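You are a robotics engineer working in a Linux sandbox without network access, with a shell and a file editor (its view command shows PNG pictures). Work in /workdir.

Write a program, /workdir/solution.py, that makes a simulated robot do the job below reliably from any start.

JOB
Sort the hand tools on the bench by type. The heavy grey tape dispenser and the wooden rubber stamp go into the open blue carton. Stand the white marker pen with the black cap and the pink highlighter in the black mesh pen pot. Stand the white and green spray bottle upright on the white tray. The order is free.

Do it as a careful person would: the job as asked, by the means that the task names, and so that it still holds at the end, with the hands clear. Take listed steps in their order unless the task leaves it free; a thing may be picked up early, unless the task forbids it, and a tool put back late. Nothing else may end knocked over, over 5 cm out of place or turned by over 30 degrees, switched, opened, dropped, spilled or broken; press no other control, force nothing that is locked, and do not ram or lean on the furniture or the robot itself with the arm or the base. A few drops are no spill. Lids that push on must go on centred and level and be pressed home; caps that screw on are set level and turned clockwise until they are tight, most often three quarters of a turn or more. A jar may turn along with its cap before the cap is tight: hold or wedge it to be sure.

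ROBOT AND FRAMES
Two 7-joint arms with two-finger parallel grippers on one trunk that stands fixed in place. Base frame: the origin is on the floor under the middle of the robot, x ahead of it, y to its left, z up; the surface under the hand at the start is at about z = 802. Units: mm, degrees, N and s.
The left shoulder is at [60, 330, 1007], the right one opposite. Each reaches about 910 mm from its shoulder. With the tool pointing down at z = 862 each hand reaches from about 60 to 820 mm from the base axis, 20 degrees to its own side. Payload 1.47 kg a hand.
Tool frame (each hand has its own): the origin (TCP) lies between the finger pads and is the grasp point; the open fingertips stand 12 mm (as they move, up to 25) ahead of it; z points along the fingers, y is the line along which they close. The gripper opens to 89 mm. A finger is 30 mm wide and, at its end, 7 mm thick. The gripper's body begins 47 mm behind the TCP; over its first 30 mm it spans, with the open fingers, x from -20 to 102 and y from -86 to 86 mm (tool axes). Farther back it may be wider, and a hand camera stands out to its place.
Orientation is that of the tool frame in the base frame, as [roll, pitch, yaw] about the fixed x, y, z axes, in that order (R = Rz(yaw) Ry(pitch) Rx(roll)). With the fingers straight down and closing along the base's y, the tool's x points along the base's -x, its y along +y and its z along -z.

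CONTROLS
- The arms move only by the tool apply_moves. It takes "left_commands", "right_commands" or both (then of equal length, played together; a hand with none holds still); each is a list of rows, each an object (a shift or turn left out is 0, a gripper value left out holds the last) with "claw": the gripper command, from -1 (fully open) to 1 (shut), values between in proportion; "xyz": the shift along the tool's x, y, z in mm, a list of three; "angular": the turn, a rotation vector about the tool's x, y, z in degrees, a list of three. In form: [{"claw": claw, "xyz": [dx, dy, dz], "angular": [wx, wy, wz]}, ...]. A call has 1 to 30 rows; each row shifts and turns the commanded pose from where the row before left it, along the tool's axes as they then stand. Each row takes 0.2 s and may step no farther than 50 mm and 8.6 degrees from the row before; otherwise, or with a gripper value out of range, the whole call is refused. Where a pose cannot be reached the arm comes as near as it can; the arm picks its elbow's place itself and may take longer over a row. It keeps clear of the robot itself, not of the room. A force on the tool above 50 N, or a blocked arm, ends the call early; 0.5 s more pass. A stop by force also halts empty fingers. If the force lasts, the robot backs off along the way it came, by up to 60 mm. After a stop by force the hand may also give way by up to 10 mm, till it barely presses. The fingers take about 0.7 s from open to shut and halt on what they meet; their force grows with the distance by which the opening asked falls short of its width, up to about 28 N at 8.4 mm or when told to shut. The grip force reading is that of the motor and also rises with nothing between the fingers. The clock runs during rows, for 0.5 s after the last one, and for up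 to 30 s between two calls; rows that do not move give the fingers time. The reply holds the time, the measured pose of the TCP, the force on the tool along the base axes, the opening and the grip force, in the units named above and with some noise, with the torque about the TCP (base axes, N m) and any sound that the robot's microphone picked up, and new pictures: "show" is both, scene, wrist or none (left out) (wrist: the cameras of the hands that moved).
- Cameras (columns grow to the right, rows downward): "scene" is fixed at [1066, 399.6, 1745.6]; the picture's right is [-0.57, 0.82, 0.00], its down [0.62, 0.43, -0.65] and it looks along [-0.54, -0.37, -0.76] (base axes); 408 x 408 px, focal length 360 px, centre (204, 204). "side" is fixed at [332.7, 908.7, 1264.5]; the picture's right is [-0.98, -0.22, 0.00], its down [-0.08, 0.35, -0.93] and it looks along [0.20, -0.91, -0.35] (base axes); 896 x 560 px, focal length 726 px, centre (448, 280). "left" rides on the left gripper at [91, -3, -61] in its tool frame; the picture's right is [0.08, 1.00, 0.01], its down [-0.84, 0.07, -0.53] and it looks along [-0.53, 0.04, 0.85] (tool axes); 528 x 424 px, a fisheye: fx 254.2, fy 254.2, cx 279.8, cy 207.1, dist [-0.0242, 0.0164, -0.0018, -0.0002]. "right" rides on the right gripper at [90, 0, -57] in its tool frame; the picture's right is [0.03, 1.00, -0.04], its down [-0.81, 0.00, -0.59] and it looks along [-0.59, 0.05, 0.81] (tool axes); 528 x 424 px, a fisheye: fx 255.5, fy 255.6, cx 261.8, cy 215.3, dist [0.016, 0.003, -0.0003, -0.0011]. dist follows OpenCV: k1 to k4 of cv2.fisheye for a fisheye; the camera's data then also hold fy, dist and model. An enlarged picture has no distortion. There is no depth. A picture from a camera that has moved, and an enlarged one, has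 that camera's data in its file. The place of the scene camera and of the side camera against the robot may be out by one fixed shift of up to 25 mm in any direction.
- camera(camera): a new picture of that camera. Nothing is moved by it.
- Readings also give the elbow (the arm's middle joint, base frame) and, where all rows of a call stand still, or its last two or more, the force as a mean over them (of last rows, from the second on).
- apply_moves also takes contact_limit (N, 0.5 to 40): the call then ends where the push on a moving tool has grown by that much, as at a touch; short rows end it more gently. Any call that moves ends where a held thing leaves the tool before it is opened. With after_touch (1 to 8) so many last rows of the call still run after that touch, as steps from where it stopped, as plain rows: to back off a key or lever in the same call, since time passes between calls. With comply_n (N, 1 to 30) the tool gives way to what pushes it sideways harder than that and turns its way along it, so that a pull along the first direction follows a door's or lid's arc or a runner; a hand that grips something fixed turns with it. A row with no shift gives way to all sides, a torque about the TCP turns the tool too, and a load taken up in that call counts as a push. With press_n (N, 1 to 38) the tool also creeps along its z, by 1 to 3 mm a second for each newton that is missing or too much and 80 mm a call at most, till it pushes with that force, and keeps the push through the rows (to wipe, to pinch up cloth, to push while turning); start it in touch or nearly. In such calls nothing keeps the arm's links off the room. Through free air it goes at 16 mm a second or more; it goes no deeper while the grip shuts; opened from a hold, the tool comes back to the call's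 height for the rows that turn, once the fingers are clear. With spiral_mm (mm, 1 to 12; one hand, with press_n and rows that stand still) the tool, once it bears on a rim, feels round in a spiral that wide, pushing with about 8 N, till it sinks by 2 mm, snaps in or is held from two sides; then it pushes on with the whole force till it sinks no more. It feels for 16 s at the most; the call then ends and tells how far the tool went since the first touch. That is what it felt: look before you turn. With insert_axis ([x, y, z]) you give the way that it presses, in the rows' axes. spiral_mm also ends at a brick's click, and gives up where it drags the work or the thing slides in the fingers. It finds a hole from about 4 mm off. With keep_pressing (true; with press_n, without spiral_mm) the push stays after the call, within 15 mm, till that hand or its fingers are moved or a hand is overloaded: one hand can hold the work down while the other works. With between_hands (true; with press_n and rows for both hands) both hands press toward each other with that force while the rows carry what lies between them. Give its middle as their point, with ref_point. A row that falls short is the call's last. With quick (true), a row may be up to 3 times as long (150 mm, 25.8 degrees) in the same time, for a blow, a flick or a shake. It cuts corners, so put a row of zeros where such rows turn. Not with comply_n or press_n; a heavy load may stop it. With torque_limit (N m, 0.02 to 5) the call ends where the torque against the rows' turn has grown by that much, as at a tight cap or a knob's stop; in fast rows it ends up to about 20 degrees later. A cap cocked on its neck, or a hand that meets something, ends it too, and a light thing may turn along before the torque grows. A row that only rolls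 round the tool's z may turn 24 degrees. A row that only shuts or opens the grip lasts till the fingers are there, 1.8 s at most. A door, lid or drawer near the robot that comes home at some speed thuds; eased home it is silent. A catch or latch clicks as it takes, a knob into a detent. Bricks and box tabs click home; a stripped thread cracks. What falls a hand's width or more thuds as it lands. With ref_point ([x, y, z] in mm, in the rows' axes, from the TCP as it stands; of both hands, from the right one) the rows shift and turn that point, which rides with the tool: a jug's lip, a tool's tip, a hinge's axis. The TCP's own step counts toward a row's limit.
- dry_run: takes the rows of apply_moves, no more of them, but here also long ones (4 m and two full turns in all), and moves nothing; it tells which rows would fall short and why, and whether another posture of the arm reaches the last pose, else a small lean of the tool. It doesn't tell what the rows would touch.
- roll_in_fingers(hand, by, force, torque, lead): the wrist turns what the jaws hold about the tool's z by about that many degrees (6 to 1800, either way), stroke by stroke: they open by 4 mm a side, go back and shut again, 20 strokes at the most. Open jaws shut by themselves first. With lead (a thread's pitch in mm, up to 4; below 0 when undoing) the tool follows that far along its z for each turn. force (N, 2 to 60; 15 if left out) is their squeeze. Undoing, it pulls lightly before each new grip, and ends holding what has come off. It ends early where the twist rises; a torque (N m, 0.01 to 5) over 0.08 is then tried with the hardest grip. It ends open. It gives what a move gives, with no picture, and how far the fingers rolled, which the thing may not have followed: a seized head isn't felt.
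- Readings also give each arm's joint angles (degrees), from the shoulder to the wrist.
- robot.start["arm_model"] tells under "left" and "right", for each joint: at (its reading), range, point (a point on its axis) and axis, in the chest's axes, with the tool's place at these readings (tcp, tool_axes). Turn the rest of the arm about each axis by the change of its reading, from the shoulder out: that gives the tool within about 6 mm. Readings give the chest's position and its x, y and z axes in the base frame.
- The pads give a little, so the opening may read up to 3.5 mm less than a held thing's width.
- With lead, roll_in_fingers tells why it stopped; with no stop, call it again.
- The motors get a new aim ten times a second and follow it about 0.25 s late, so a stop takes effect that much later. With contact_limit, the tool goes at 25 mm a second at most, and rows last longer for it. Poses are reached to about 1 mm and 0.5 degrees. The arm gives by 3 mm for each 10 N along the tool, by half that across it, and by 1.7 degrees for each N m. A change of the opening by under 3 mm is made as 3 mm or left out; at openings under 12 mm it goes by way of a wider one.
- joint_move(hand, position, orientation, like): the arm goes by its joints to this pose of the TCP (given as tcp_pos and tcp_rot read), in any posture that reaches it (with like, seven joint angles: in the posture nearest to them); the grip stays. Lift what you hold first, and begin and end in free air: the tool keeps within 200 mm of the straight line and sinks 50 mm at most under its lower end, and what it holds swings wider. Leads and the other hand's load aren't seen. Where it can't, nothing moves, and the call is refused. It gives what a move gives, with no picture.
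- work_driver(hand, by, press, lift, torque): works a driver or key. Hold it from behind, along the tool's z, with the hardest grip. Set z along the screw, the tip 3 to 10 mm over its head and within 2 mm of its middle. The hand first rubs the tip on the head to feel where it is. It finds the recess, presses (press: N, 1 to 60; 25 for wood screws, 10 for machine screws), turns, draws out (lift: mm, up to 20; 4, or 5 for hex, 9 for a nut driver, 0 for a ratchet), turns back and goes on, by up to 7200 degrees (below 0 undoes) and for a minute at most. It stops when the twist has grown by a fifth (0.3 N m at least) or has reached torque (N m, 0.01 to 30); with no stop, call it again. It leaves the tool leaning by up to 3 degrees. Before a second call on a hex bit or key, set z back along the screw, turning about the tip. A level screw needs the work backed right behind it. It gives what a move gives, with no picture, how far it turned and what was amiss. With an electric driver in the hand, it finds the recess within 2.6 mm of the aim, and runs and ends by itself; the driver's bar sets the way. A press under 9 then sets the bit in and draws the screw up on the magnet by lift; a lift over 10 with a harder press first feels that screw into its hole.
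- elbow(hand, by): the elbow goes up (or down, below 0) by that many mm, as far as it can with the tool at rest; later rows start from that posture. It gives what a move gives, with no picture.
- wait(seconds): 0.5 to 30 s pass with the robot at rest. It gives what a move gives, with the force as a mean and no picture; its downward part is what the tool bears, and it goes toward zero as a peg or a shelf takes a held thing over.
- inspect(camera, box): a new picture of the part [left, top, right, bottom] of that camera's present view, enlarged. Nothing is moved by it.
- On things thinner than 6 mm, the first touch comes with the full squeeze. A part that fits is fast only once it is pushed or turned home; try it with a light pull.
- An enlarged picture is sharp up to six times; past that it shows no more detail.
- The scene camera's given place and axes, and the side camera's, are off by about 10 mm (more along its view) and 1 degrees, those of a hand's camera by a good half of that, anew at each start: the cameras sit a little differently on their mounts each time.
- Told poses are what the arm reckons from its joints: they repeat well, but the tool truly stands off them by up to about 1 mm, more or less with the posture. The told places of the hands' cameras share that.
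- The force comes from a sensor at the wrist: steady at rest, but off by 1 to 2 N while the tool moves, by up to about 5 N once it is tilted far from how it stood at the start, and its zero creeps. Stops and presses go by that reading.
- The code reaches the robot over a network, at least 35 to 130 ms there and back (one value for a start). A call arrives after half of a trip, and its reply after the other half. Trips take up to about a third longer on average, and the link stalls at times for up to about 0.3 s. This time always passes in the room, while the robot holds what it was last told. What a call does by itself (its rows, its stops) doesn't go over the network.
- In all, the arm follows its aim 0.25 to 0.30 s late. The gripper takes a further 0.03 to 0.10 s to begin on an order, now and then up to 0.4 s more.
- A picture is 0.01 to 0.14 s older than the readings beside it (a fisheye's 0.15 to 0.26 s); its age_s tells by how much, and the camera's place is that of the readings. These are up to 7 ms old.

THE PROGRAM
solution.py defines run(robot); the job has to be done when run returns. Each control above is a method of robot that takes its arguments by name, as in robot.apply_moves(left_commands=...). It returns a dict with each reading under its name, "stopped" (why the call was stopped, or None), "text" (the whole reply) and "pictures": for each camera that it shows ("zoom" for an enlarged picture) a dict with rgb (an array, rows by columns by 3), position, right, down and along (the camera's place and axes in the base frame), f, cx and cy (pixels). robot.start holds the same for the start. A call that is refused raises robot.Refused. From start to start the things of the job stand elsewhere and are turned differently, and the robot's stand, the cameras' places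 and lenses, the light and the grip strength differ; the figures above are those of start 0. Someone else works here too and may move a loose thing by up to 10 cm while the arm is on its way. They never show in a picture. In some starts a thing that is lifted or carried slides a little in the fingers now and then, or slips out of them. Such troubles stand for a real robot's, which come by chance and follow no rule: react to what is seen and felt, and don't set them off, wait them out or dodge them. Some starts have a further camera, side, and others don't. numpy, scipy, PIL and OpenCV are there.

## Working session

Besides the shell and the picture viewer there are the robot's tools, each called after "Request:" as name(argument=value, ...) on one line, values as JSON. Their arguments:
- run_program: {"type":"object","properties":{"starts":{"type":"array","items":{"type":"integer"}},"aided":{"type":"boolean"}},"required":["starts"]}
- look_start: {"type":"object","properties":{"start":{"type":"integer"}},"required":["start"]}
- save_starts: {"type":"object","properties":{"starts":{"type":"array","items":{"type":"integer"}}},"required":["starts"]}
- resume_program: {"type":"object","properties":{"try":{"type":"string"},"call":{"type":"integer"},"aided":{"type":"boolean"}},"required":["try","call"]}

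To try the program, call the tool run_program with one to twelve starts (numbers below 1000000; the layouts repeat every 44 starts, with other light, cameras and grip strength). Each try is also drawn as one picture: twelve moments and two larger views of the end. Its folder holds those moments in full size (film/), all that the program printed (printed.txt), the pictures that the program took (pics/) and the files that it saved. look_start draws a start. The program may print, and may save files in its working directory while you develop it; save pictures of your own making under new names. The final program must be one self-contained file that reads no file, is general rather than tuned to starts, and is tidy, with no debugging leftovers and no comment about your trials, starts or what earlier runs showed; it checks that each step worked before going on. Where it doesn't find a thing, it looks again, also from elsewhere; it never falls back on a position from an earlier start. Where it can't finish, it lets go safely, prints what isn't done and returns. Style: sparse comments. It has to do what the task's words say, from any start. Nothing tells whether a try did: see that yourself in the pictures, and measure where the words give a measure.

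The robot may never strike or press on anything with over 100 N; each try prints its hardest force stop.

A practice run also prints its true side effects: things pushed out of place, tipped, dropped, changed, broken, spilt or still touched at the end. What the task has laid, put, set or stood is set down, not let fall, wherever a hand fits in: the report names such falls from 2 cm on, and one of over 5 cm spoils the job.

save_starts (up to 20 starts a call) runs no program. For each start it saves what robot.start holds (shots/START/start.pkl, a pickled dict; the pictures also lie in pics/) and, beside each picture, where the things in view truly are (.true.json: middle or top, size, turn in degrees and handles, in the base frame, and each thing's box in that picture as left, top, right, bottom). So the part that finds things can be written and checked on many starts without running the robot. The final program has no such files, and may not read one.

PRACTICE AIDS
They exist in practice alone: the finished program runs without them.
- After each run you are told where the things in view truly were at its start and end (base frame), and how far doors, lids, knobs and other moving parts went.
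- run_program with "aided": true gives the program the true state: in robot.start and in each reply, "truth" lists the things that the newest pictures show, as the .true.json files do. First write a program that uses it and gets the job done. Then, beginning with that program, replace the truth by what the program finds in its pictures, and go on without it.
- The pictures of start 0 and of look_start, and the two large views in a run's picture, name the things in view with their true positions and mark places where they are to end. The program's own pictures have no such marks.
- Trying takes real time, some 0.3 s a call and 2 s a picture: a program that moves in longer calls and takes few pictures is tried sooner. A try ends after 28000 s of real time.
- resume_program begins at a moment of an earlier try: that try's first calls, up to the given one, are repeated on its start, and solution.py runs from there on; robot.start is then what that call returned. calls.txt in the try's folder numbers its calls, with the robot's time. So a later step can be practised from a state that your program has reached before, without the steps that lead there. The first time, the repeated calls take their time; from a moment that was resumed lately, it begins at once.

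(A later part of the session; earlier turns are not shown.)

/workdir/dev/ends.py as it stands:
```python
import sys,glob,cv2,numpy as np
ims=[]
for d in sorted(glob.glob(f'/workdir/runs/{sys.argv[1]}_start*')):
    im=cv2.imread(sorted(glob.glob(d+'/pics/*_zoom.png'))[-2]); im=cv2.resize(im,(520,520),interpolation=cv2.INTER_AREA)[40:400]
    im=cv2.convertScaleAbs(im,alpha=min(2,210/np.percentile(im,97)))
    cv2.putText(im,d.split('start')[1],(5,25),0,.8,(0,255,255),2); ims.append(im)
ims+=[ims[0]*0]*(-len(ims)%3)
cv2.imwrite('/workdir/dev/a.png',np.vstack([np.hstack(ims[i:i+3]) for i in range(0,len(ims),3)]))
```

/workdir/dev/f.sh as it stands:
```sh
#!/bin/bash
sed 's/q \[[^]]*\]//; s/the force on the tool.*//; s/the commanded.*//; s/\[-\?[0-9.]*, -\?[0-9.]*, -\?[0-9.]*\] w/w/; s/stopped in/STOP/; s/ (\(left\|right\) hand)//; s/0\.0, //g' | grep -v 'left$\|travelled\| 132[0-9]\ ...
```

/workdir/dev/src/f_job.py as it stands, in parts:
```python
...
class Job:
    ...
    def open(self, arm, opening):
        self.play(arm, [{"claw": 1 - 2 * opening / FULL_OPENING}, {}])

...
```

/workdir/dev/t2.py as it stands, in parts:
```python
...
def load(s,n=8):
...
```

View /workdir/dev/a.png

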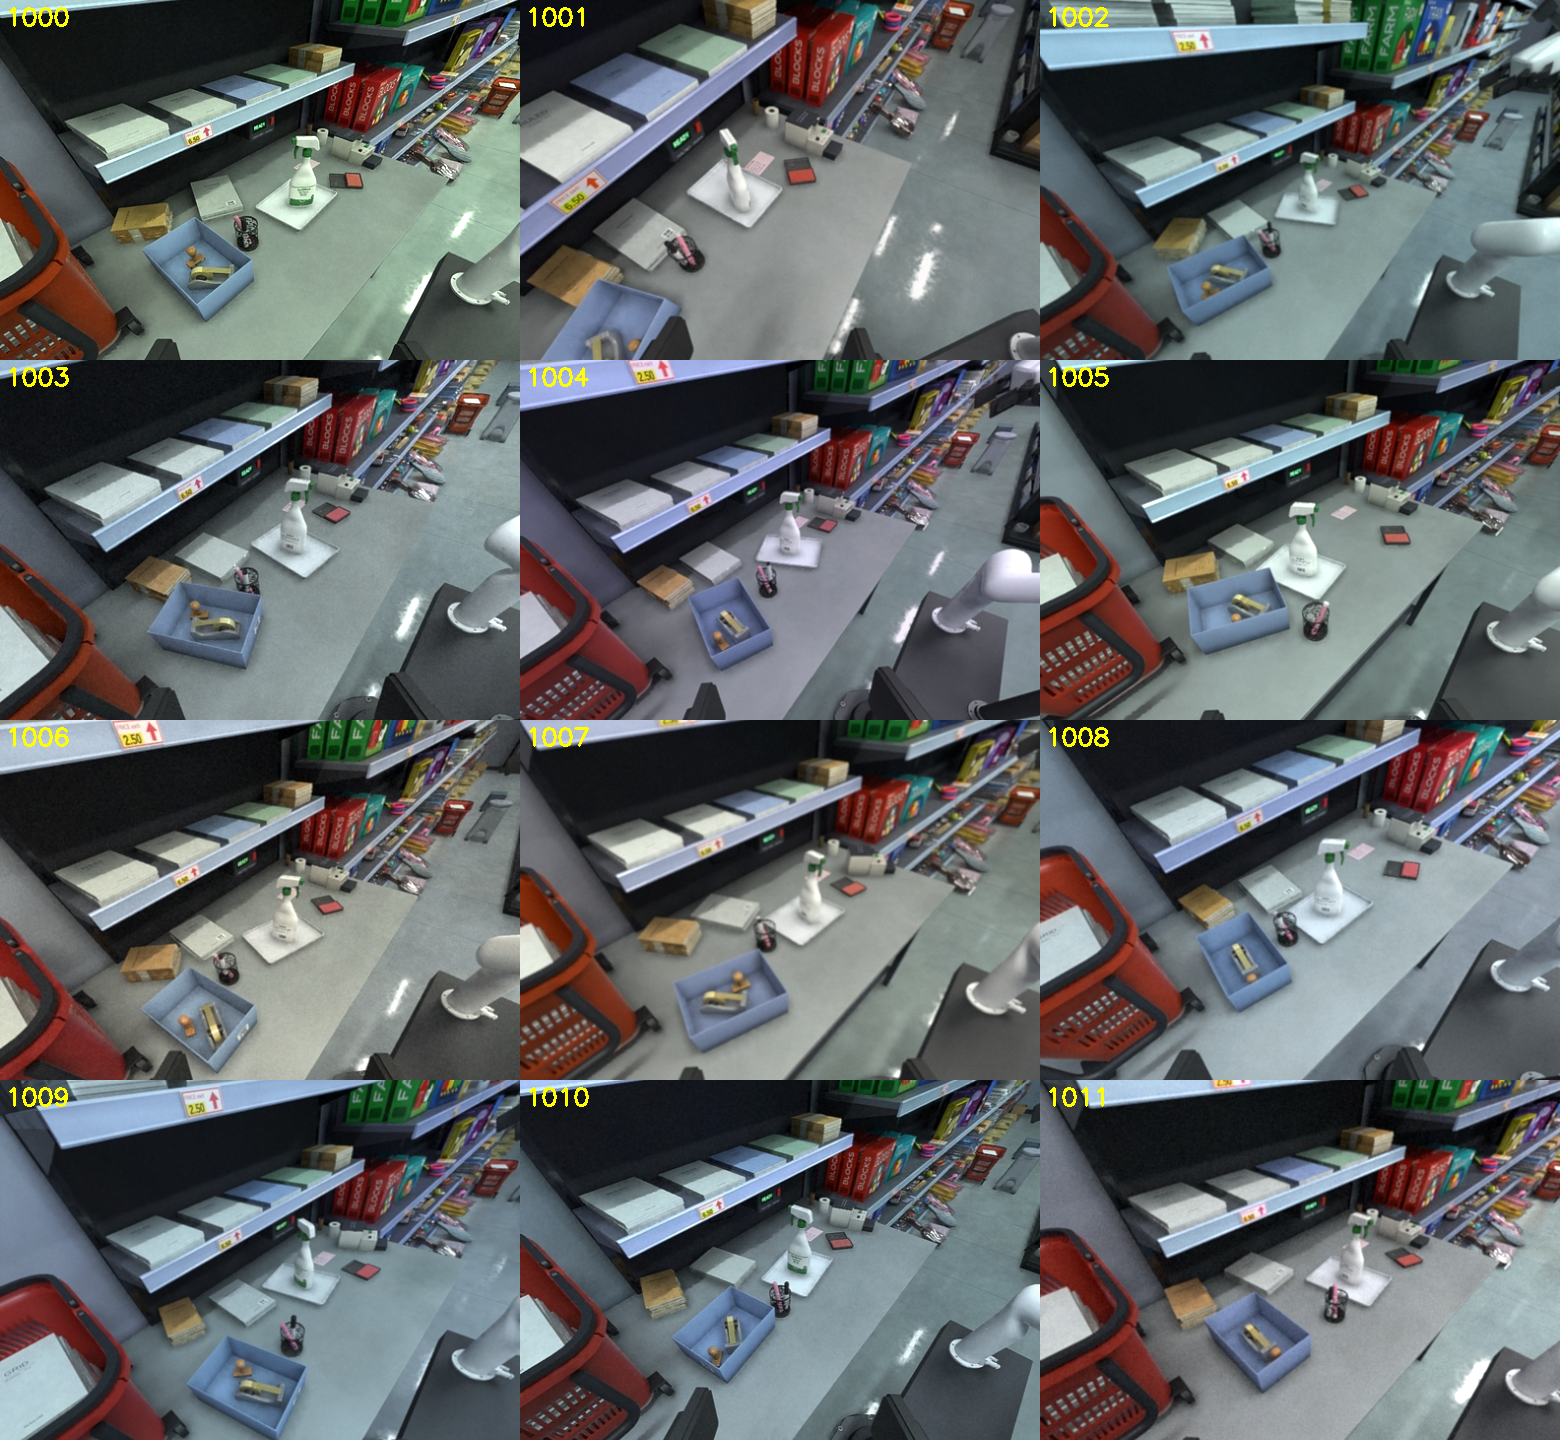

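Request:
run_program(starts=[1012,1013,1014,1015,1016,1017,1018,1019,1020,1021,1022,1023])

```text
start 1012: the program ran to its end; ended at 396 s after 261 calls; force stops 0; side effects: none; picture: runs/026_start1012/film.png
truly, at the start (base frame, mm): tape dispenser middle [558.0, 368.0, 838.0], turned 124.0 degrees; display carton middle [790.0, 172.0, 857.0], turned 0.0 degrees; rubber stamp middle [459.0, -218.0, 841.0], turned -84.0 degrees; spray bottle middle [419.0, -412.0, 937.0], turned 76.0 degrees; weighing tray top [705.0, -339.0, 805.0], turned 88.0 degrees; marker pen middle [358.0, -321.0, 811.0], turned 90.0 degrees; pen pot middle [736.0, -101.0, 851.0], turned 126.0 degrees; highlighter middle [533.0, -100.0, 810.0], turned -158.0 degrees; spray bottle trigger middle [411.0, -447.0, 1027.0], turned to -0.0 degrees (shut 0.0, open 20.0)
truly, at the end (base frame, mm): tape dispenser middle [790.0, 201.0, 842.0], turned -30.0 degrees; display carton middle [791.0, 172.0, 857.0], turned 0.0 degrees; rubber stamp middle [820.0, 82.0, 845.0], turned -45.0 degrees; spray bottle middle [691.0, -342.0, 941.0], turned 102.0 degrees; weighing tray top [705.0, -339.0, 805.0], turned 88.0 degrees; marker pen middle [733.0, -123.0, 873.0], turned 55.0 degrees; pen pot middle [736.0, -101.0, 851.0], turned 126.0 degrees; highlighter middle [748.0, -99.0, 865.0], turned 5.0 degrees
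truly, parts that move: spray bottle trigger turns from 0 (shut) to 20 (open) degrees: -0 at the start, -0 to -0 on the way, -0 at the end; bench basket front left wheel turns from 0 (shut) to 360 (open) degrees: 0 at the start, 0 to 0 on the way, 0 at the end; bench basket pull handle turns from 0 (shut) to 140 (open) degrees: -0 at the start, -0 to -0 on the way, -0 at the end; bench basket front handle turns from 0 (shut) to 92 (open) degrees: -0 at the start, -0 to -0 on the way, -0 at the end; bench basket rear left wheel turns from 0 (shut) to 360 (open) degrees: 0 at the start, 0 to 0 on the way, 0 at the end; scanner power switch turns from -9 (shut) to 9 (open) degrees: 9 at the start, 9 to 9 on the way, 9 at the end; white ruled notebook cover turns from 0 (shut) to 180 (open) degrees: -0 at the start, -0 to -0 on the way, -0 at the end; blue grid notebook cover turns from 0 (shut) to 180 (open) degrees: -0 at the start, -0 to -0 on the way, -0 at the end
Setback: the right hand did not get there (stopped in row 7 (right hand): the force on the tool changed by as much as was asked; the commanded pose now lies on the row's line, as far along as the tool got)

start 1013: the program ran to its end; ended at 464 s after 286 calls; force stops 0; side effects: none; picture: runs/026_start1013/film.png
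truly, at the start (base frame, mm): tape dispenser middle [393.0, 400.0, 841.0], turned -127.0 degrees; display carton middle [668.0, 387.0, 860.0], turned 81.0 degrees; rubber stamp middle [417.0, 63.0, 844.0], turned -32.0 degrees; spray bottle middle [637.0, -248.0, 940.0], turned -160.0 degrees; weighing tray top [746.0, -1.0, 808.0], turned -88.0 degrees; marker pen middle [563.0, -46.0, 814.0], turned -84.0 degrees; pen pot middle [704.0, 188.0, 854.0], turned -88.0 degrees; highlighter middle [528.0, 90.0, 814.0], turned 159.0 degrees; spray bottle trigger middle [672.0, -235.0, 1030.0], turned to -0.0 degrees (shut 0.0, open 20.0)
truly, at the end (base frame, mm): tape dispenser middle [682.0, 385.0, 845.0], turned -159.0 degrees; display carton middle [669.0, 387.0, 860.0], turned 81.0 degrees; rubber stamp middle [617.0, 440.0, 848.0], turned -21.0 degrees; spray bottle middle [748.0, 1.0, 944.0], turned -162.0 degrees; weighing tray top [746.0, -1.0, 808.0], turned -88.0 degrees; marker pen middle [721.0, 179.0, 877.0], turned 72.0 degrees; pen pot middle [703.0, 188.0, 854.0], turned -88.0 degrees; highlighter middle [688.0, 178.0, 869.0], turned -147.0 degrees
truly, parts that move: spray bottle trigger turns from 0 (shut) to 20 (open) degrees: -0 at the start, -0 to -0 on the way, -0 at the end; white ruled notebook cover turns from 0 (shut) to 180 (open) degrees: -0 at the start, -0 to -0 on the way, -0 at the end; bench basket front left wheel turns from 0 (shut) to 360 (open) degrees: 0 at the start, 0 to 0 on the way, 0 at the end; bench basket pull handle turns from 0 (shut) to 140 (open) degrees: -0 at the start, -0 to -0 on the way, -0 at the end; bench basket front handle turns from 0 (shut) to 92 (open) degrees: -0 at the start, -0 to -0 on the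 way, -0 at the end; scanner power switch turns from -9 (shut) to 9 (open) degrees: 9 at the start, 9 to 9 on the way, 9 at the end; label printer lid turns from 0 (shut) to 105 (open) degrees: -0 at the start, -0 to -0 on the way, -0 at the end; printer power switch slides from 0 (shut) to 16 (open) mm: 0 at the start, 0 to 0 on the way, 0 at the end
Setback: the highlighter slipped out of the fingers
Setback: the highlighter slipped out of the fingers

start 1014: the program ran to its end; ended at 385 s after 251 calls; force stops 0; side effects: none; picture: runs/026_start1014/film.png
truly, at the start (base frame, mm): tape dispenser middle [423.0, 324.0, 841.0], turned -100.0 degrees; display carton middle [716.0, 276.0, 860.0], turned -89.0 degrees; rubber stamp middle [458.0, -95.0, 844.0], turned -16.0 degrees; spray bottle middle [520.0, -412.0, 940.0], turned 73.0 degrees; weighing tray top [726.0, -277.0, 808.0], turned -100.0 degrees; marker pen middle [485.0, -13.0, 814.0], turned -23.0 degrees; pen pot middle [716.0, -9.0, 854.0], turned -157.0 degrees; highlighter middle [480.0, -207.0, 813.0], turned -104.0 degrees; spray bottle trigger middle [510.0, -447.0, 1030.0], turned to -0.0 degrees (shut 0.0, open 20.0)
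truly, at the end (base frame, mm): tape dispenser middle [723.0, 282.0, 845.0], turned -148.0 degrees; display carton middle [711.0, 272.0, 860.0], turned -89.0 degrees; rubber stamp middle [788.0, 230.0, 848.0], turned -13.0 degrees; spray bottle middle [729.0, -276.0, 944.0], turned 6.0 degrees; weighing tray top [726.0, -277.0, 808.0], turned -100.0 degrees; marker pen middle [706.0, -30.0, 876.0], turned -3.0 degrees; pen pot middle [717.0, -10.0, 854.0], turned -157.0 degrees; highlighter middle [727.0, -15.0, 868.0], turned -32.0 degrees
truly, parts that move: spray bottle trigger turns from 0 (shut) to 20 (open) degrees: -0 at the start, -0 to -0 on the way, -0 at the end; white ruled notebook cover turns from 0 (shut) to 180 (open) degrees: -0 at the start, -0 to -0 on the way, -0 at the end; scanner power switch turns from -9 (shut) to 9 (open) degrees: 9 at the start, 9 to 9 on the way, 9 at the end; bench basket front left wheel turns from 0 (shut) to 360 (open) degrees: 0 at the start, 0 to 0 on the way, 0 at the end; bench basket pull handle turns from 0 (shut) to 140 (open) degrees: -0 at the start, -0 to -0 on the way, -0 at the end; bench basket front handle turns from 0 (shut) to 92 (open) degrees: -0 at the start, -0 to -0 on the way, -0 at the end; blue grid notebook cover turns from 0 (shut) to 180 (open) degrees: -0 at the start, -0 to -0 on the way, -0 at the end

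start 1015: the program ran to its end; ended at 403 s after 254 calls; force stops 0; side effects: none; picture: runs/026_start1015/film.png
truly, at the start (base frame, mm): tape dispenser middle [509.0, 388.0, 843.0], turned 163.0 degrees; display carton middle [844.0, 271.0, 862.0], turned 84.0 degrees; rubber stamp middle [389.0, 51.0, 846.0], turned 101.0 degrees; spray bottle middle [505.0, -256.0, 942.0], turned -82.0 degrees; weighing tray top [753.0, -291.0, 810.0], turned 161.0 degrees; marker pen middle [422.0, -63.0, 816.0], turned 180.0 degrees; pen pot middle [666.0, 63.0, 856.0], turned -7.0 degrees; highlighter middle [524.0, -62.0, 815.0], turned -105.0 degrees; spray bottle trigger middle [500.0, -220.0, 1032.0], turned to -0.0 degrees (shut 0.0, open 20.0)
truly, at the end (base frame, mm): tape dispenser middle [830.0, 288.0, 847.0], turned 9.0 degrees; display carton middle [844.0, 271.0, 862.0], turned 84.0 degrees; rubber stamp middle [854.0, 226.0, 850.0], turned 175.0 degrees; spray bottle middle [721.0, -300.0, 946.0], turned -155.0 degrees; weighing tray top [753.0, -291.0, 810.0], turned 161.0 degrees; marker pen middle [666.0, 85.0, 878.0], turned 35.0 degrees; pen pot middle [667.0, 63.0, 856.0], turned -7.0 degrees; highlighter middle [680.0, 62.0, 870.0], turned -180.0 degrees
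truly, parts that move: spray bottle trigger turns from 0 (shut) to 20 (open) degrees: -0 at the start, -0 to -0 on the way, -0 at the end; bench basket front left wheel turns from 0 (shut) to 360 (open) degrees: 0 at the start, 0 to 0 on the way, 0 at the end; bench basket pull handle turns from 0 (shut) to 140 (open) degrees: -0 at the start, -0 to -0 on the way, -0 at the end; bench basket front handle turns from 0 (shut) to 92 (open) degrees: -0 at the start, -0 to -0 on the way, -0 at the end; white ruled notebook cover turns from 0 (shut) to 180 (open) degrees: -0 at the start, -0 to -0 on the way, -0 at the end; bench basket rear left wheel turns from 0 (shut) to 360 (open) degrees: 0 at the start, 0 to 0 on the way, 0 at the end; scanner power switch turns from -9 (shut) to 9 (open) degrees: 9 at the start, 9 to 9 on the way, 9 at the end; blue grid notebook cover turns from 0 (shut) to 180 (open) degrees: -0 at the start, -0 to -0 on the way, -0 at the end

start 1016: the program ran to its end; ended at 393 s after 252 calls; force stops 0; side effects: none; picture: runs/026_start1016/film.png
truly, at the start (base frame, mm): tape dispenser middle [501.0, 432.0, 842.0], turned -155.0 degrees; display carton middle [704.0, 245.0, 861.0], turned -75.0 degrees; rubber stamp middle [397.0, 121.0, 845.0], turned -126.0 degrees; spray bottle middle [450.0, -328.0, 941.0], turned 95.0 degrees; weighing tray top [701.0, -322.0, 809.0], turned -174.0 degrees; marker pen middle [464.0, -46.0, 815.0], turned 157.0 degrees; pen pot middle [695.0, -89.0, 855.0], turned -26.0 degrees; highlighter middle [532.0, 94.0, 815.0], turned 154.0 degrees; spray bottle trigger middle [453.0, -365.0, 1031.0], turned to -0.0 degrees (shut 0.0, open 20.0)
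truly, at the end (base frame, mm): tape dispenser middle [675.0, 238.0, 846.0], turned -151.0 degrees; display carton middle [705.0, 245.0, 861.0], turned -75.0 degrees; rubber stamp middle [706.0, 188.0, 849.0], turned -153.0 degrees; spray bottle middle [655.0, -299.0, 945.0], turned 139.0 degrees; weighing tray top [701.0, -322.0, 809.0], turned -174.0 degrees; marker pen middle [684.0, -108.0, 878.0], turned -64.0 degrees; pen pot middle [695.0, -89.0, 855.0], turned -26.0 degrees; highlighter middle [707.0, -91.0, 869.0], turned -14.0 degrees
truly, parts that move: spray bottle trigger turns from 0 (shut) to 20 (open) degrees: -0 at the start, -0 to -0 on the way, -0 at the end; bench basket front left wheel turns from 0 (shut) to 360 (open) degrees: 0 at the start, 0 to 0 on the way, 0 at the end; bench basket pull handle turns from 0 (shut) to 140 (open) degrees: -0 at the start, -0 to -0 on the way, -0 at the end; bench basket front handle turns from 0 (shut) to 92 (open) degrees: -0 at the start, -0 to -0 on the way, -0 at the end; scanner power switch turns from -9 (shut) to 9 (open) degrees: 9 at the start, 9 to 9 on the way, 9 at the end; white ruled notebook cover turns from 0 (shut) to 180 (open) degrees: -0 at the start, -0 to -0 on the way, -0 at the end; blue grid notebook cover turns from 0 (shut) to 180 (open) degrees: -0 at the start, -0 to -0 on the way, -0 at the end; printer power switch slides from 0 (shut) to 16 (open) mm: 0 at the start, 0 to 0 on the way, 0 at the end

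start 1017: the program ran to its end; ended at 404 s after 267 calls; force stops 0; side effects: none; picture: runs/026_start1017/film.png
truly, at the start (base frame, mm): tape dispenser middle [492.0, 384.0, 839.0], turned 43.0 degrees; display carton middle [744.0, 363.0, 858.0], turned -86.0 degrees; rubber stamp middle [440.0, 163.0, 842.0], turned -125.0 degrees; spray bottle middle [656.0, -280.0, 938.0], turned -93.0 degrees; weighing tray top [851.0, -190.0, 806.0], turned -81.0 degrees; marker pen middle [596.0, 51.0, 813.0], turned -39.0 degrees; pen pot middle [777.0, 201.0, 852.0], turned -155.0 degrees; highlighter middle [541.0, -121.0, 812.0], turned 106.0 degrees; spray bottle trigger middle [657.0, -243.0, 1029.0], turned to -0.0 degrees (shut 0.0, open 20.0)
truly, at the end (base frame, mm): tape dispenser middle [708.0, 375.0, 843.0], turned 32.0 degrees; display carton middle [746.0, 363.0, 858.0], turned -86.0 degrees; rubber stamp middle [790.0, 336.0, 846.0], turned -107.0 degrees; spray bottle middle [852.0, -191.0, 942.0], turned -127.0 degrees; weighing tray top [851.0, -190.0, 806.0], turned -81.0 degrees; marker pen middle [774.0, 217.0, 875.0], turned 151.0 degrees; pen pot middle [778.0, 202.0, 852.0], turned -155.0 degrees; highlighter middle [790.0, 208.0, 867.0], turned -127.0 degrees
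truly, parts that move: spray bottle trigger turns from 0 (shut) to 20 (open) degrees: -0 at the start, -0 to -0 on the way, -0 at the end; white ruled notebook cover turns from 0 (shut) to 180 (open) degrees: -0 at the start, -0 to -0 on the way, -0 at the end; bench basket front left wheel turns from 0 (shut) to 360 (open) degrees: 0 at the start, 0 to 0 on the way, 0 at the end; bench basket pull handle turns from 0 (shut) to 140 (open) degrees: -0 at the start, -0 to -0 on the way, -0 at the end; bench basket front handle turns from 0 (shut) to 92 (open) degrees: -0 at the start, -0 to -0 on the way, -0 at the end; scanner power switch turns from -9 (shut) to 9 (open) degrees: 9 at the start, 9 to 9 on the way, 9 at the end; printer power switch slides from 0 (shut) to 16 (open) mm: 0 at the start, 0 to 0 on the way, 0 at the end; blue grid notebook cover turns from 0 (shut) to 180 (open) degrees: -0 at the start, -0 to -0 on the way, -0 at the end

start 1018: the program ran to its end; ended at 454 s after 306 calls; force stops 0; side effects: none; picture: runs/026_start1018/film.png
truly, at the start (base frame, mm): tape dispenser middle [414.0, 595.0, 831.0], turned 145.0 degrees; display carton middle [695.0, 386.0, 850.0], turned -97.0 degrees; rubber stamp middle [532.0, 247.0, 834.0], turned 167.0 degrees; spray bottle middle [492.0, -315.0, 930.0], turned 32.0 degrees; weighing tray top [758.0, -66.0, 798.0], turned -85.0 degrees; marker pen middle [456.0, 91.0, 804.0], turned 102.0 degrees; pen pot middle [742.0, 204.0, 844.0], turned -180.0 degrees; highlighter middle [515.0, -13.0, 804.0], turned 4.0 degrees; spray bottle trigger middle [461.0, -335.0, 1020.0], turned to -0.0 degrees (shut 0.0, open 20.0)
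truly, at the end (base frame, mm): tape dispenser middle [649.0, 392.0, 835.0], turned 173.0 degrees; display carton middle [696.0, 386.0, 850.0], turned -97.0 degrees; rubber stamp middle [770.0, 378.0, 838.0], turned 172.0 degrees; spray bottle middle [745.0, -85.0, 934.0], turned 49.0 degrees; weighing tray top [758.0, -66.0, 798.0], turned -85.0 degrees; marker pen middle [755.0, 185.0, 867.0], turned 149.0 degrees; pen pot middle [743.0, 204.0, 844.0], turned -180.0 degrees; highlighter middle [751.0, 214.0, 858.0], turned 38.0 degrees
truly, parts that move: spray bottle trigger turns from 0 (shut) to 20 (open) degrees: -0 at the start, -0 to -0 on the way, -0 at the end; bench basket pull handle turns from 0 (shut) to 140 (open) degrees: -0 at the start, -0 to -0 on the way, -0 at the end; bench basket front left wheel turns from 0 (shut) to 360 (open) degrees: 0 at the start, 0 to 0 on the way, 0 at the end; bench basket front right wheel turns from 0 (shut) to 360 (open) degrees: 0 at the start, 0 to 0 on the way, 0 at the end; bench basket front handle turns from 0 (shut) to 92 (open) degrees: -0 at the start, -0 to -0 on the way, -0 at the end; white ruled notebook cover turns from 0 (shut) to 180 (open) degrees: -0 at the start, -0 to -0 on the way, -0 at the end; scanner power switch turns from -9 (shut) to 9 (open) degrees: 9 at the start, 9 to 9 on the way, 9 at the end; blue grid notebook cover turns from 0 (shut) to 180 (open) degrees: -0 at the start, -0 to -0 on the way, -0 at the end
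Setback: the highlighter slipped out of the fingers
Setback: the highlighter slipped out of the fingers

start 1019: the program ran to its end; ended at 426 s after 295 calls; force stops 0; side effects: none; picture: runs/026_start1019/film.png
truly, at the start (base frame, mm): tape dispenser middle [463.0, 533.0, 835.0], turned 82.0 degrees; display carton middle [657.0, 332.0, 854.0], turned 101.0 degrees; rubber stamp middle [516.0, 156.0, 838.0], turned -2.0 degrees; spray bottle middle [426.0, -157.0, 934.0], turned 113.0 degrees; weighing tray top [663.0, -127.0, 802.0], turned 178.0 degrees; marker pen middle [449.0, 59.0, 808.0], turned -118.0 degrees; pen pot middle [785.0, 176.0, 848.0], turned 79.0 degrees; highlighter middle [641.0, 172.0, 807.0], turned -8.0 degrees; spray bottle trigger middle [440.0, -191.0, 1024.0], turned to -0.0 degrees (shut 0.0, open 20.0)
truly, at the end (base frame, mm): tape dispenser middle [628.0, 325.0, 839.0], turned -49.0 degrees; display carton middle [656.0, 332.0, 854.0], turned 101.0 degrees; rubber stamp middle [729.0, 347.0, 842.0], turned -4.0 degrees; spray bottle middle [672.0, -126.0, 938.0], turned 146.0 degrees; weighing tray top [663.0, -127.0, 802.0], turned 178.0 degrees; marker pen middle [783.0, 168.0, 864.0], turned -69.0 degrees; pen pot middle [785.0, 175.0, 848.0], turned 79.0 degrees; highlighter middle [803.0, 171.0, 862.0], turned -74.0 degrees
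truly, parts that move: spray bottle trigger turns from 0 (shut) to 20 (open) degrees: -0 at the start, -0 to -0 on the way, -0 at the end; bench basket pull handle turns from 0 (shut) to 140 (open) degrees: -0 at the start, -0 to -0 on the way, -0 at the end; bench basket front left wheel turns from 0 (shut) to 360 (open) degrees: 0 at the start, 0 to 0 on the way, 0 at the end; bench basket front handle turns from 0 (shut) to 92 (open) degrees: -0 at the start, -0 to -0 on the way, -0 at the end; bench basket front right wheel turns from 0 (shut) to 360 (open) degrees: 0 at the start, 0 to 0 on the way, 0 at the end; scanner power switch turns from -9 (shut) to 9 (open) degrees: 9 at the start, 9 to 9 on the way, 9 at the end; blue grid notebook cover turns from 0 (shut) to 180 (open) degrees: -0 at the start, -0 to -0 on the way, -0 at the end; white ruled notebook cover turns from 0 (shut) to 180 (open) degrees: -0 at the start, -0 to -0 on the way, -0 at the end

start 1020: the program ran to its end; ended at 444 s after 301 calls; force stops 0; side effects: none; picture: runs/026_start1020/film.png
truly, at the start (base frame, mm): tape dispenser middle [535.0, 563.0, 843.0], turned 86.0 degrees; display carton middle [718.0, 385.0, 862.0], turned -105.0 degrees; rubber stamp middle [576.0, 217.0, 846.0], turned 29.0 degrees; spray bottle middle [450.0, -133.0, 942.0], turned -27.0 degrees; weighing tray top [760.0, -92.0, 810.0], turned 170.0 degrees; marker pen middle [421.0, 81.0, 816.0], turned -21.0 degrees; pen pot middle [771.0, 195.0, 856.0], turned 13.0 degrees; highlighter middle [539.0, 105.0, 815.0], turned 69.0 degrees; spray bottle trigger middle [417.0, -117.0, 1032.0], turned to -0.0 degrees (shut 0.0, open 20.0)
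truly, at the end (base frame, mm): tape dispenser middle [689.0, 394.0, 847.0], turned 15.0 degrees; display carton middle [717.0, 385.0, 862.0], turned -105.0 degrees; rubber stamp middle [734.0, 333.0, 850.0], turned 18.0 degrees; spray bottle middle [744.0, -89.0, 946.0], turned 20.0 degrees; weighing tray top [760.0, -92.0, 810.0], turned 170.0 degrees; marker pen middle [760.0, 174.0, 878.0], turned -72.0 degrees; pen pot middle [772.0, 195.0, 856.0], turned 13.0 degrees; highlighter middle [784.0, 191.0, 870.0], turned -29.0 degrees
truly, parts that move: spray bottle trigger turns from 0 (shut) to 20 (open) degrees: -0 at the start, -0 to -0 on the way, -0 at the end; bench basket front left wheel turns from 0 (shut) to 360 (open) degrees: 0 at the start, 0 to 0 on the way, 0 at the end; bench basket pull handle turns from 0 (shut) to 140 (open) degrees: -0 at the start, -0 to -0 on the way, -0 at the end; bench basket front handle turns from 0 (shut) to 92 (open) degrees: -0 at the start, -0 to -0 on the way, -0 at the end; bench basket front right wheel turns from 0 (shut) to 360 (open) degrees: 0 at the start, 0 to 0 on the way, 0 at the end; white ruled notebook cover turns from 0 (shut) to 180 (open) degrees: -0 at the start, -0 to -0 on the way, -0 at the end; scanner power switch turns from -9 (shut) to 9 (open) degrees: 9 at the start, 9 to 9 on the way, 9 at the end; blue grid notebook cover turns from 0 (shut) to 180 (open) degrees: -0 at the start, -0 to -0 on the way, -0 at the end
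Setback: the highlighter slipped out of the fingers
Setback: the highlighter slipped out of the fingers

start 1021: the program ran to its end; ended at 418 s after 282 calls; force stops 0; side effects: none; picture: runs/026_start1021/film.png
truly, at the start (base frame, mm): tape dispenser middle [528.0, 402.0, 842.0], turned 147.0 degrees; display carton middle [668.0, 230.0, 861.0], turned -82.0 degrees; rubber stamp middle [359.0, 85.0, 845.0], turned 15.0 degrees; spray bottle middle [507.0, -289.0, 941.0], turned -141.0 degrees; weighing tray top [924.0, -189.0, 809.0], turned -150.0 degrees; marker pen middle [455.0, -30.0, 815.0], turned 65.0 degrees; pen pot middle [861.0, 79.0, 855.0], turned -71.0 degrees; highlighter middle [616.0, -97.0, 815.0], turned -90.0 degrees; spray bottle trigger middle [536.0, -266.0, 1031.0], turned to -0.0 degrees (shut 0.0, open 20.0)
truly, at the end (base frame, mm): tape dispenser middle [638.0, 225.0, 846.0], turned 143.0 degrees; display carton middle [668.0, 230.0, 861.0], turned -82.0 degrees; rubber stamp middle [723.0, 269.0, 849.0], turned 26.0 degrees; spray bottle middle [882.0, -177.0, 945.0], turned -151.0 degrees; weighing tray top [924.0, -189.0, 809.0], turned -150.0 degrees; marker pen middle [860.0, 60.0, 878.0], turned -45.0 degrees; pen pot middle [862.0, 79.0, 855.0], turned -71.0 degrees; highlighter middle [873.0, 79.0, 869.0], turned 178.0 degrees
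truly, parts that move: spray bottle trigger turns from 0 (shut) to 20 (open) degrees: -0 at the start, -0 to -0 on the way, -0 at the end; bench basket front left wheel turns from 0 (shut) to 360 (open) degrees: 0 at the start, 0 to 0 on the way, 0 at the end; bench basket pull handle turns from 0 (shut) to 140 (open) degrees: -0 at the start, -0 to -0 on the way, -0 at the end; bench basket front handle turns from 0 (shut) to 92 (open) degrees: -0 at the start, -0 to -0 on the way, -0 at the end; scanner power switch turns from -9 (shut) to 9 (open) degrees: 9 at the start, 9 to 9 on the way, 9 at the end; white ruled notebook cover turns from 0 (shut) to 180 (open) degrees: -0 at the start, -0 to -0 on the way, -0 at the end; blue grid notebook cover turns from 0 (shut) to 180 (open) degrees: -0 at the start, -0 to -0 on the way, -0 at the end; green plain notebook cover turns from 0 (shut) to 180 (open) degrees: -0 at the start, -0 to -0 on the way, -0 at the end
Setback: the marker pen slipped out of the fingers

start 1022: the program ran to its end; ended at 397 s after 257 calls; force stops 0; side effects: none; picture: runs/026_start1022/film.png
truly, at the start (base frame, mm): tape dispenser middle [417.0, 383.0, 840.0], turned 144.0 degrees; display carton middle [713.0, 306.0, 859.0], turned -17.0 degrees; rubber stamp middle [441.0, -207.0, 843.0], turned -70.0 degrees; spray bottle middle [544.0, -78.0, 939.0], turned -77.0 degrees; weighing tray top [830.0, -184.0, 807.0], turned 2.0 degrees; marker pen middle [441.0, -85.0, 813.0], turned -124.0 degrees; pen pot middle [543.0, 154.0, 853.0], turned 177.0 degrees; highlighter middle [680.0, -11.0, 813.0], turned 2.0 degrees; spray bottle trigger middle [535.0, -42.0, 1029.0], turned to -0.0 degrees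 (shut 0.0, open 20.0)
truly, at the end (base frame, mm): tape dispenser middle [721.0, 336.0, 844.0], turned 72.0 degrees; display carton middle [713.0, 306.0, 859.0], turned -17.0 degrees; rubber stamp middle [730.0, 208.0, 847.0], turned -107.0 degrees; spray bottle middle [816.0, -184.0, 943.0], turned -163.0 degrees; weighing tray top [830.0, -184.0, 807.0], turned 2.0 degrees; marker pen middle [543.0, 167.0, 870.0], turned -28.0 degrees; pen pot middle [543.0, 153.0, 853.0], turned 177.0 degrees; highlighter middle [541.0, 140.0, 867.0], turned 92.0 degrees
truly, parts that move: spray bottle trigger turns from 0 (shut) to 20 (open) degrees: -0 at the start, -0 to -0 on the way, -0 at the end; bench basket front left wheel turns from 0 (shut) to 360 (open) degrees: 0 at the start, 0 to 0 on the way, 0 at the end; bench basket pull handle turns from 0 (shut) to 140 (open) degrees: -0 at the start, -0 to -0 on the way, -0 at the end; white ruled notebook cover turns from 0 (shut) to 180 (open) degrees: -0 at the start, -0 to -0 on the way, -0 at the end; scanner power switch turns from -9 (shut) to 9 (open) degrees: 9 at the start, 9 to 9 on the way, 9 at the end; blue grid notebook cover turns from 0 (shut) to 180 (open) degrees: -0 at the start, -0 to -0 on the way, -0 at the end; green plain notebook cover turns from 0 (shut) to 180 (open) degrees: -0 at the start, -0 to -0 on the way, -0 at the end

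start 1023: the program ran to its end; ended at 451 s after 316 calls; force stops 0; side effects: none; picture: runs/026_start1023/film.png
truly, at the start (base frame, mm): tape dispenser middle [457.0, 105.0, 842.0], turned 140.0 degrees; display carton middle [663.0, 317.0, 861.0], turned 86.0 degrees; rubber stamp middle [554.0, -11.0, 845.0], turned 0.0 degrees; spray bottle middle [470.0, -441.0, 941.0], turned -12.0 degrees; weighing tray top [813.0, -286.0, 809.0], turned -79.0 degrees; marker pen middle [502.0, -143.0, 815.0], turned -51.0 degrees; pen pot middle [722.0, 10.0, 855.0], turned -159.0 degrees; highlighter middle [626.0, -90.0, 814.0], turned -89.0 degrees; spray bottle trigger middle [434.0, -434.0, 1031.0], turned to -0.0 degrees (shut 0.0, open 20.0)
truly, at the end (base frame, mm): tape dispenser middle [648.0, 305.0, 846.0], turned -154.0 degrees; display carton middle [664.0, 317.0, 861.0], turned 86.0 degrees; rubber stamp middle [592.0, 350.0, 849.0], turned 27.0 degrees; spray bottle middle [797.0, -273.0, 945.0], turned 26.0 degrees; weighing tray top [813.0, -286.0, 809.0], turned -79.0 degrees; marker pen middle [721.0, -14.0, 877.0], turned -105.0 degrees; pen pot middle [722.0, 10.0, 855.0], turned -159.0 degrees; highlighter middle [735.0, 10.0, 869.0], turned 9.0 degrees
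truly, parts that move: spray bottle trigger turns from 0 (shut) to 20 (open) degrees: -0 at the start, -0 to -0 on the way, -0 at the end; scanner power switch turns from -9 (shut) to 9 (open) degrees: 9 at the start, 9 to 9 on the way, 9 at the end; white ruled notebook cover turns from 0 (shut) to 180 (open) degrees: -0 at the start, -0 to -0 on the way, -0 at the end; bench basket front left wheel turns from 0 (shut) to 360 (open) degrees: 0 at the start, 0 to 0 on the way, 0 at the end; bench basket pull handle turns from 0 (shut) to 140 (open) degrees: -0 at the start, -0 to -0 on the way, -0 at the end; bench basket front handle turns from 0 (shut) to 92 (open) degrees: -0 at the start, -0 to -0 on the way, -0 at the end; blue grid notebook cover turns from 0 (shut) to 180 (open) degrees: -0 at the start, -0 to -0 on the way, -0 at the end
Setback: the marker pen slipped out of the fingers
Setback: the spray bottle slipped out of the fingers
```

```bash
cd /workdir; python dev/ends.py 026; grep -n -B9 'slipped' runs/024_start199/log.txt | sed 's/q \[[^]]*\]//; s/the force on the tool.*//; s/the commanded.*//' | tr -s ' ' | grep -v view | cut -c1-140 | tail -9; grep -n wait runs/026_start1012/calls.txt | tr '\n' ';'; ls runs/026_start1012/pics/*.png | wc -l; python - <<'EOF'
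import glob,cv2,numpy as np,json
fs=sorted(glob.glob('/workdir/runs/026_start1012/pics/*_zoom.png'))[10:]
ims=[]
for f in fs:
    j=json.load(open(f[:-3]+'json'))
    if j['position'][2]<1290:
        im=cv2.resize(cv2.imread(f),(220,220),interpolation=cv2.INTER_AREA); cv2.putText(im,f.split('/')[-1][:3],(3,18),0,.6,(0,255,255),2); ims.append(im)
ims+=[ims[0]*0]*(-len(ims)%7)
cv2.imwrite('/workdir/dev/b.png',np.vstack([np.hstack(ims[i:i+7]) for i in range(0,len(ims),7)]))
EOF
```

```text
--
103- TRACK highlighter True [0.84] moved 1.31 err [-1.1 1.2 -1.4] yaw 0 ttilt 0
104- > r 137.40 apply 14 3 [565.3 -99.3 826.8] F [0.4 0.2 0.3] [-0.01, 0.05, 0.01] w 44.80 0.10 stopped in row 8 (right hand): 
105- > r 138.80 apply 4 [565.2 -99.4 830. ] F [ 0.2 0.2 -0.5] [-0.01, 0.04, 0.0] w 44.80 0.00 
106- > r 139.80 apply 2 [565.2 -99.4 829.8] F [ 0.1 0.2 -0.4] [-0.03, 0.03, 0.0] w 44.80 0.00 
107- > r 141.20 apply 2 [565.2 -99.4 829.8] F [ 0.1 0.2 -0.4] [-0.03, 0.02, 0.0] w 15.60 28.20 
108- > r 142.80 apply 6 20 [565.2 -99.5 854.5] F [ 0.2 0.3 -0.2] [-0.03, 0.04, 0.0] w 0.00 19.90 stopped in row 6 (right hand): the held thi
109- > r 144.20 wait 0 [565. -99.4 854.3] F [ 0.2 0.2 -0.2] [-0.01, 0.04, 0.0] w 0.00 20.10 
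110:PRINT Setback: the highlighter slipped out of the fingers
87:87 139.1 s wait;127:127 196.9 s wait;168:168 257.4 s wait;211:211 324.3 s wait;250:250 381.3 s wait;80
```

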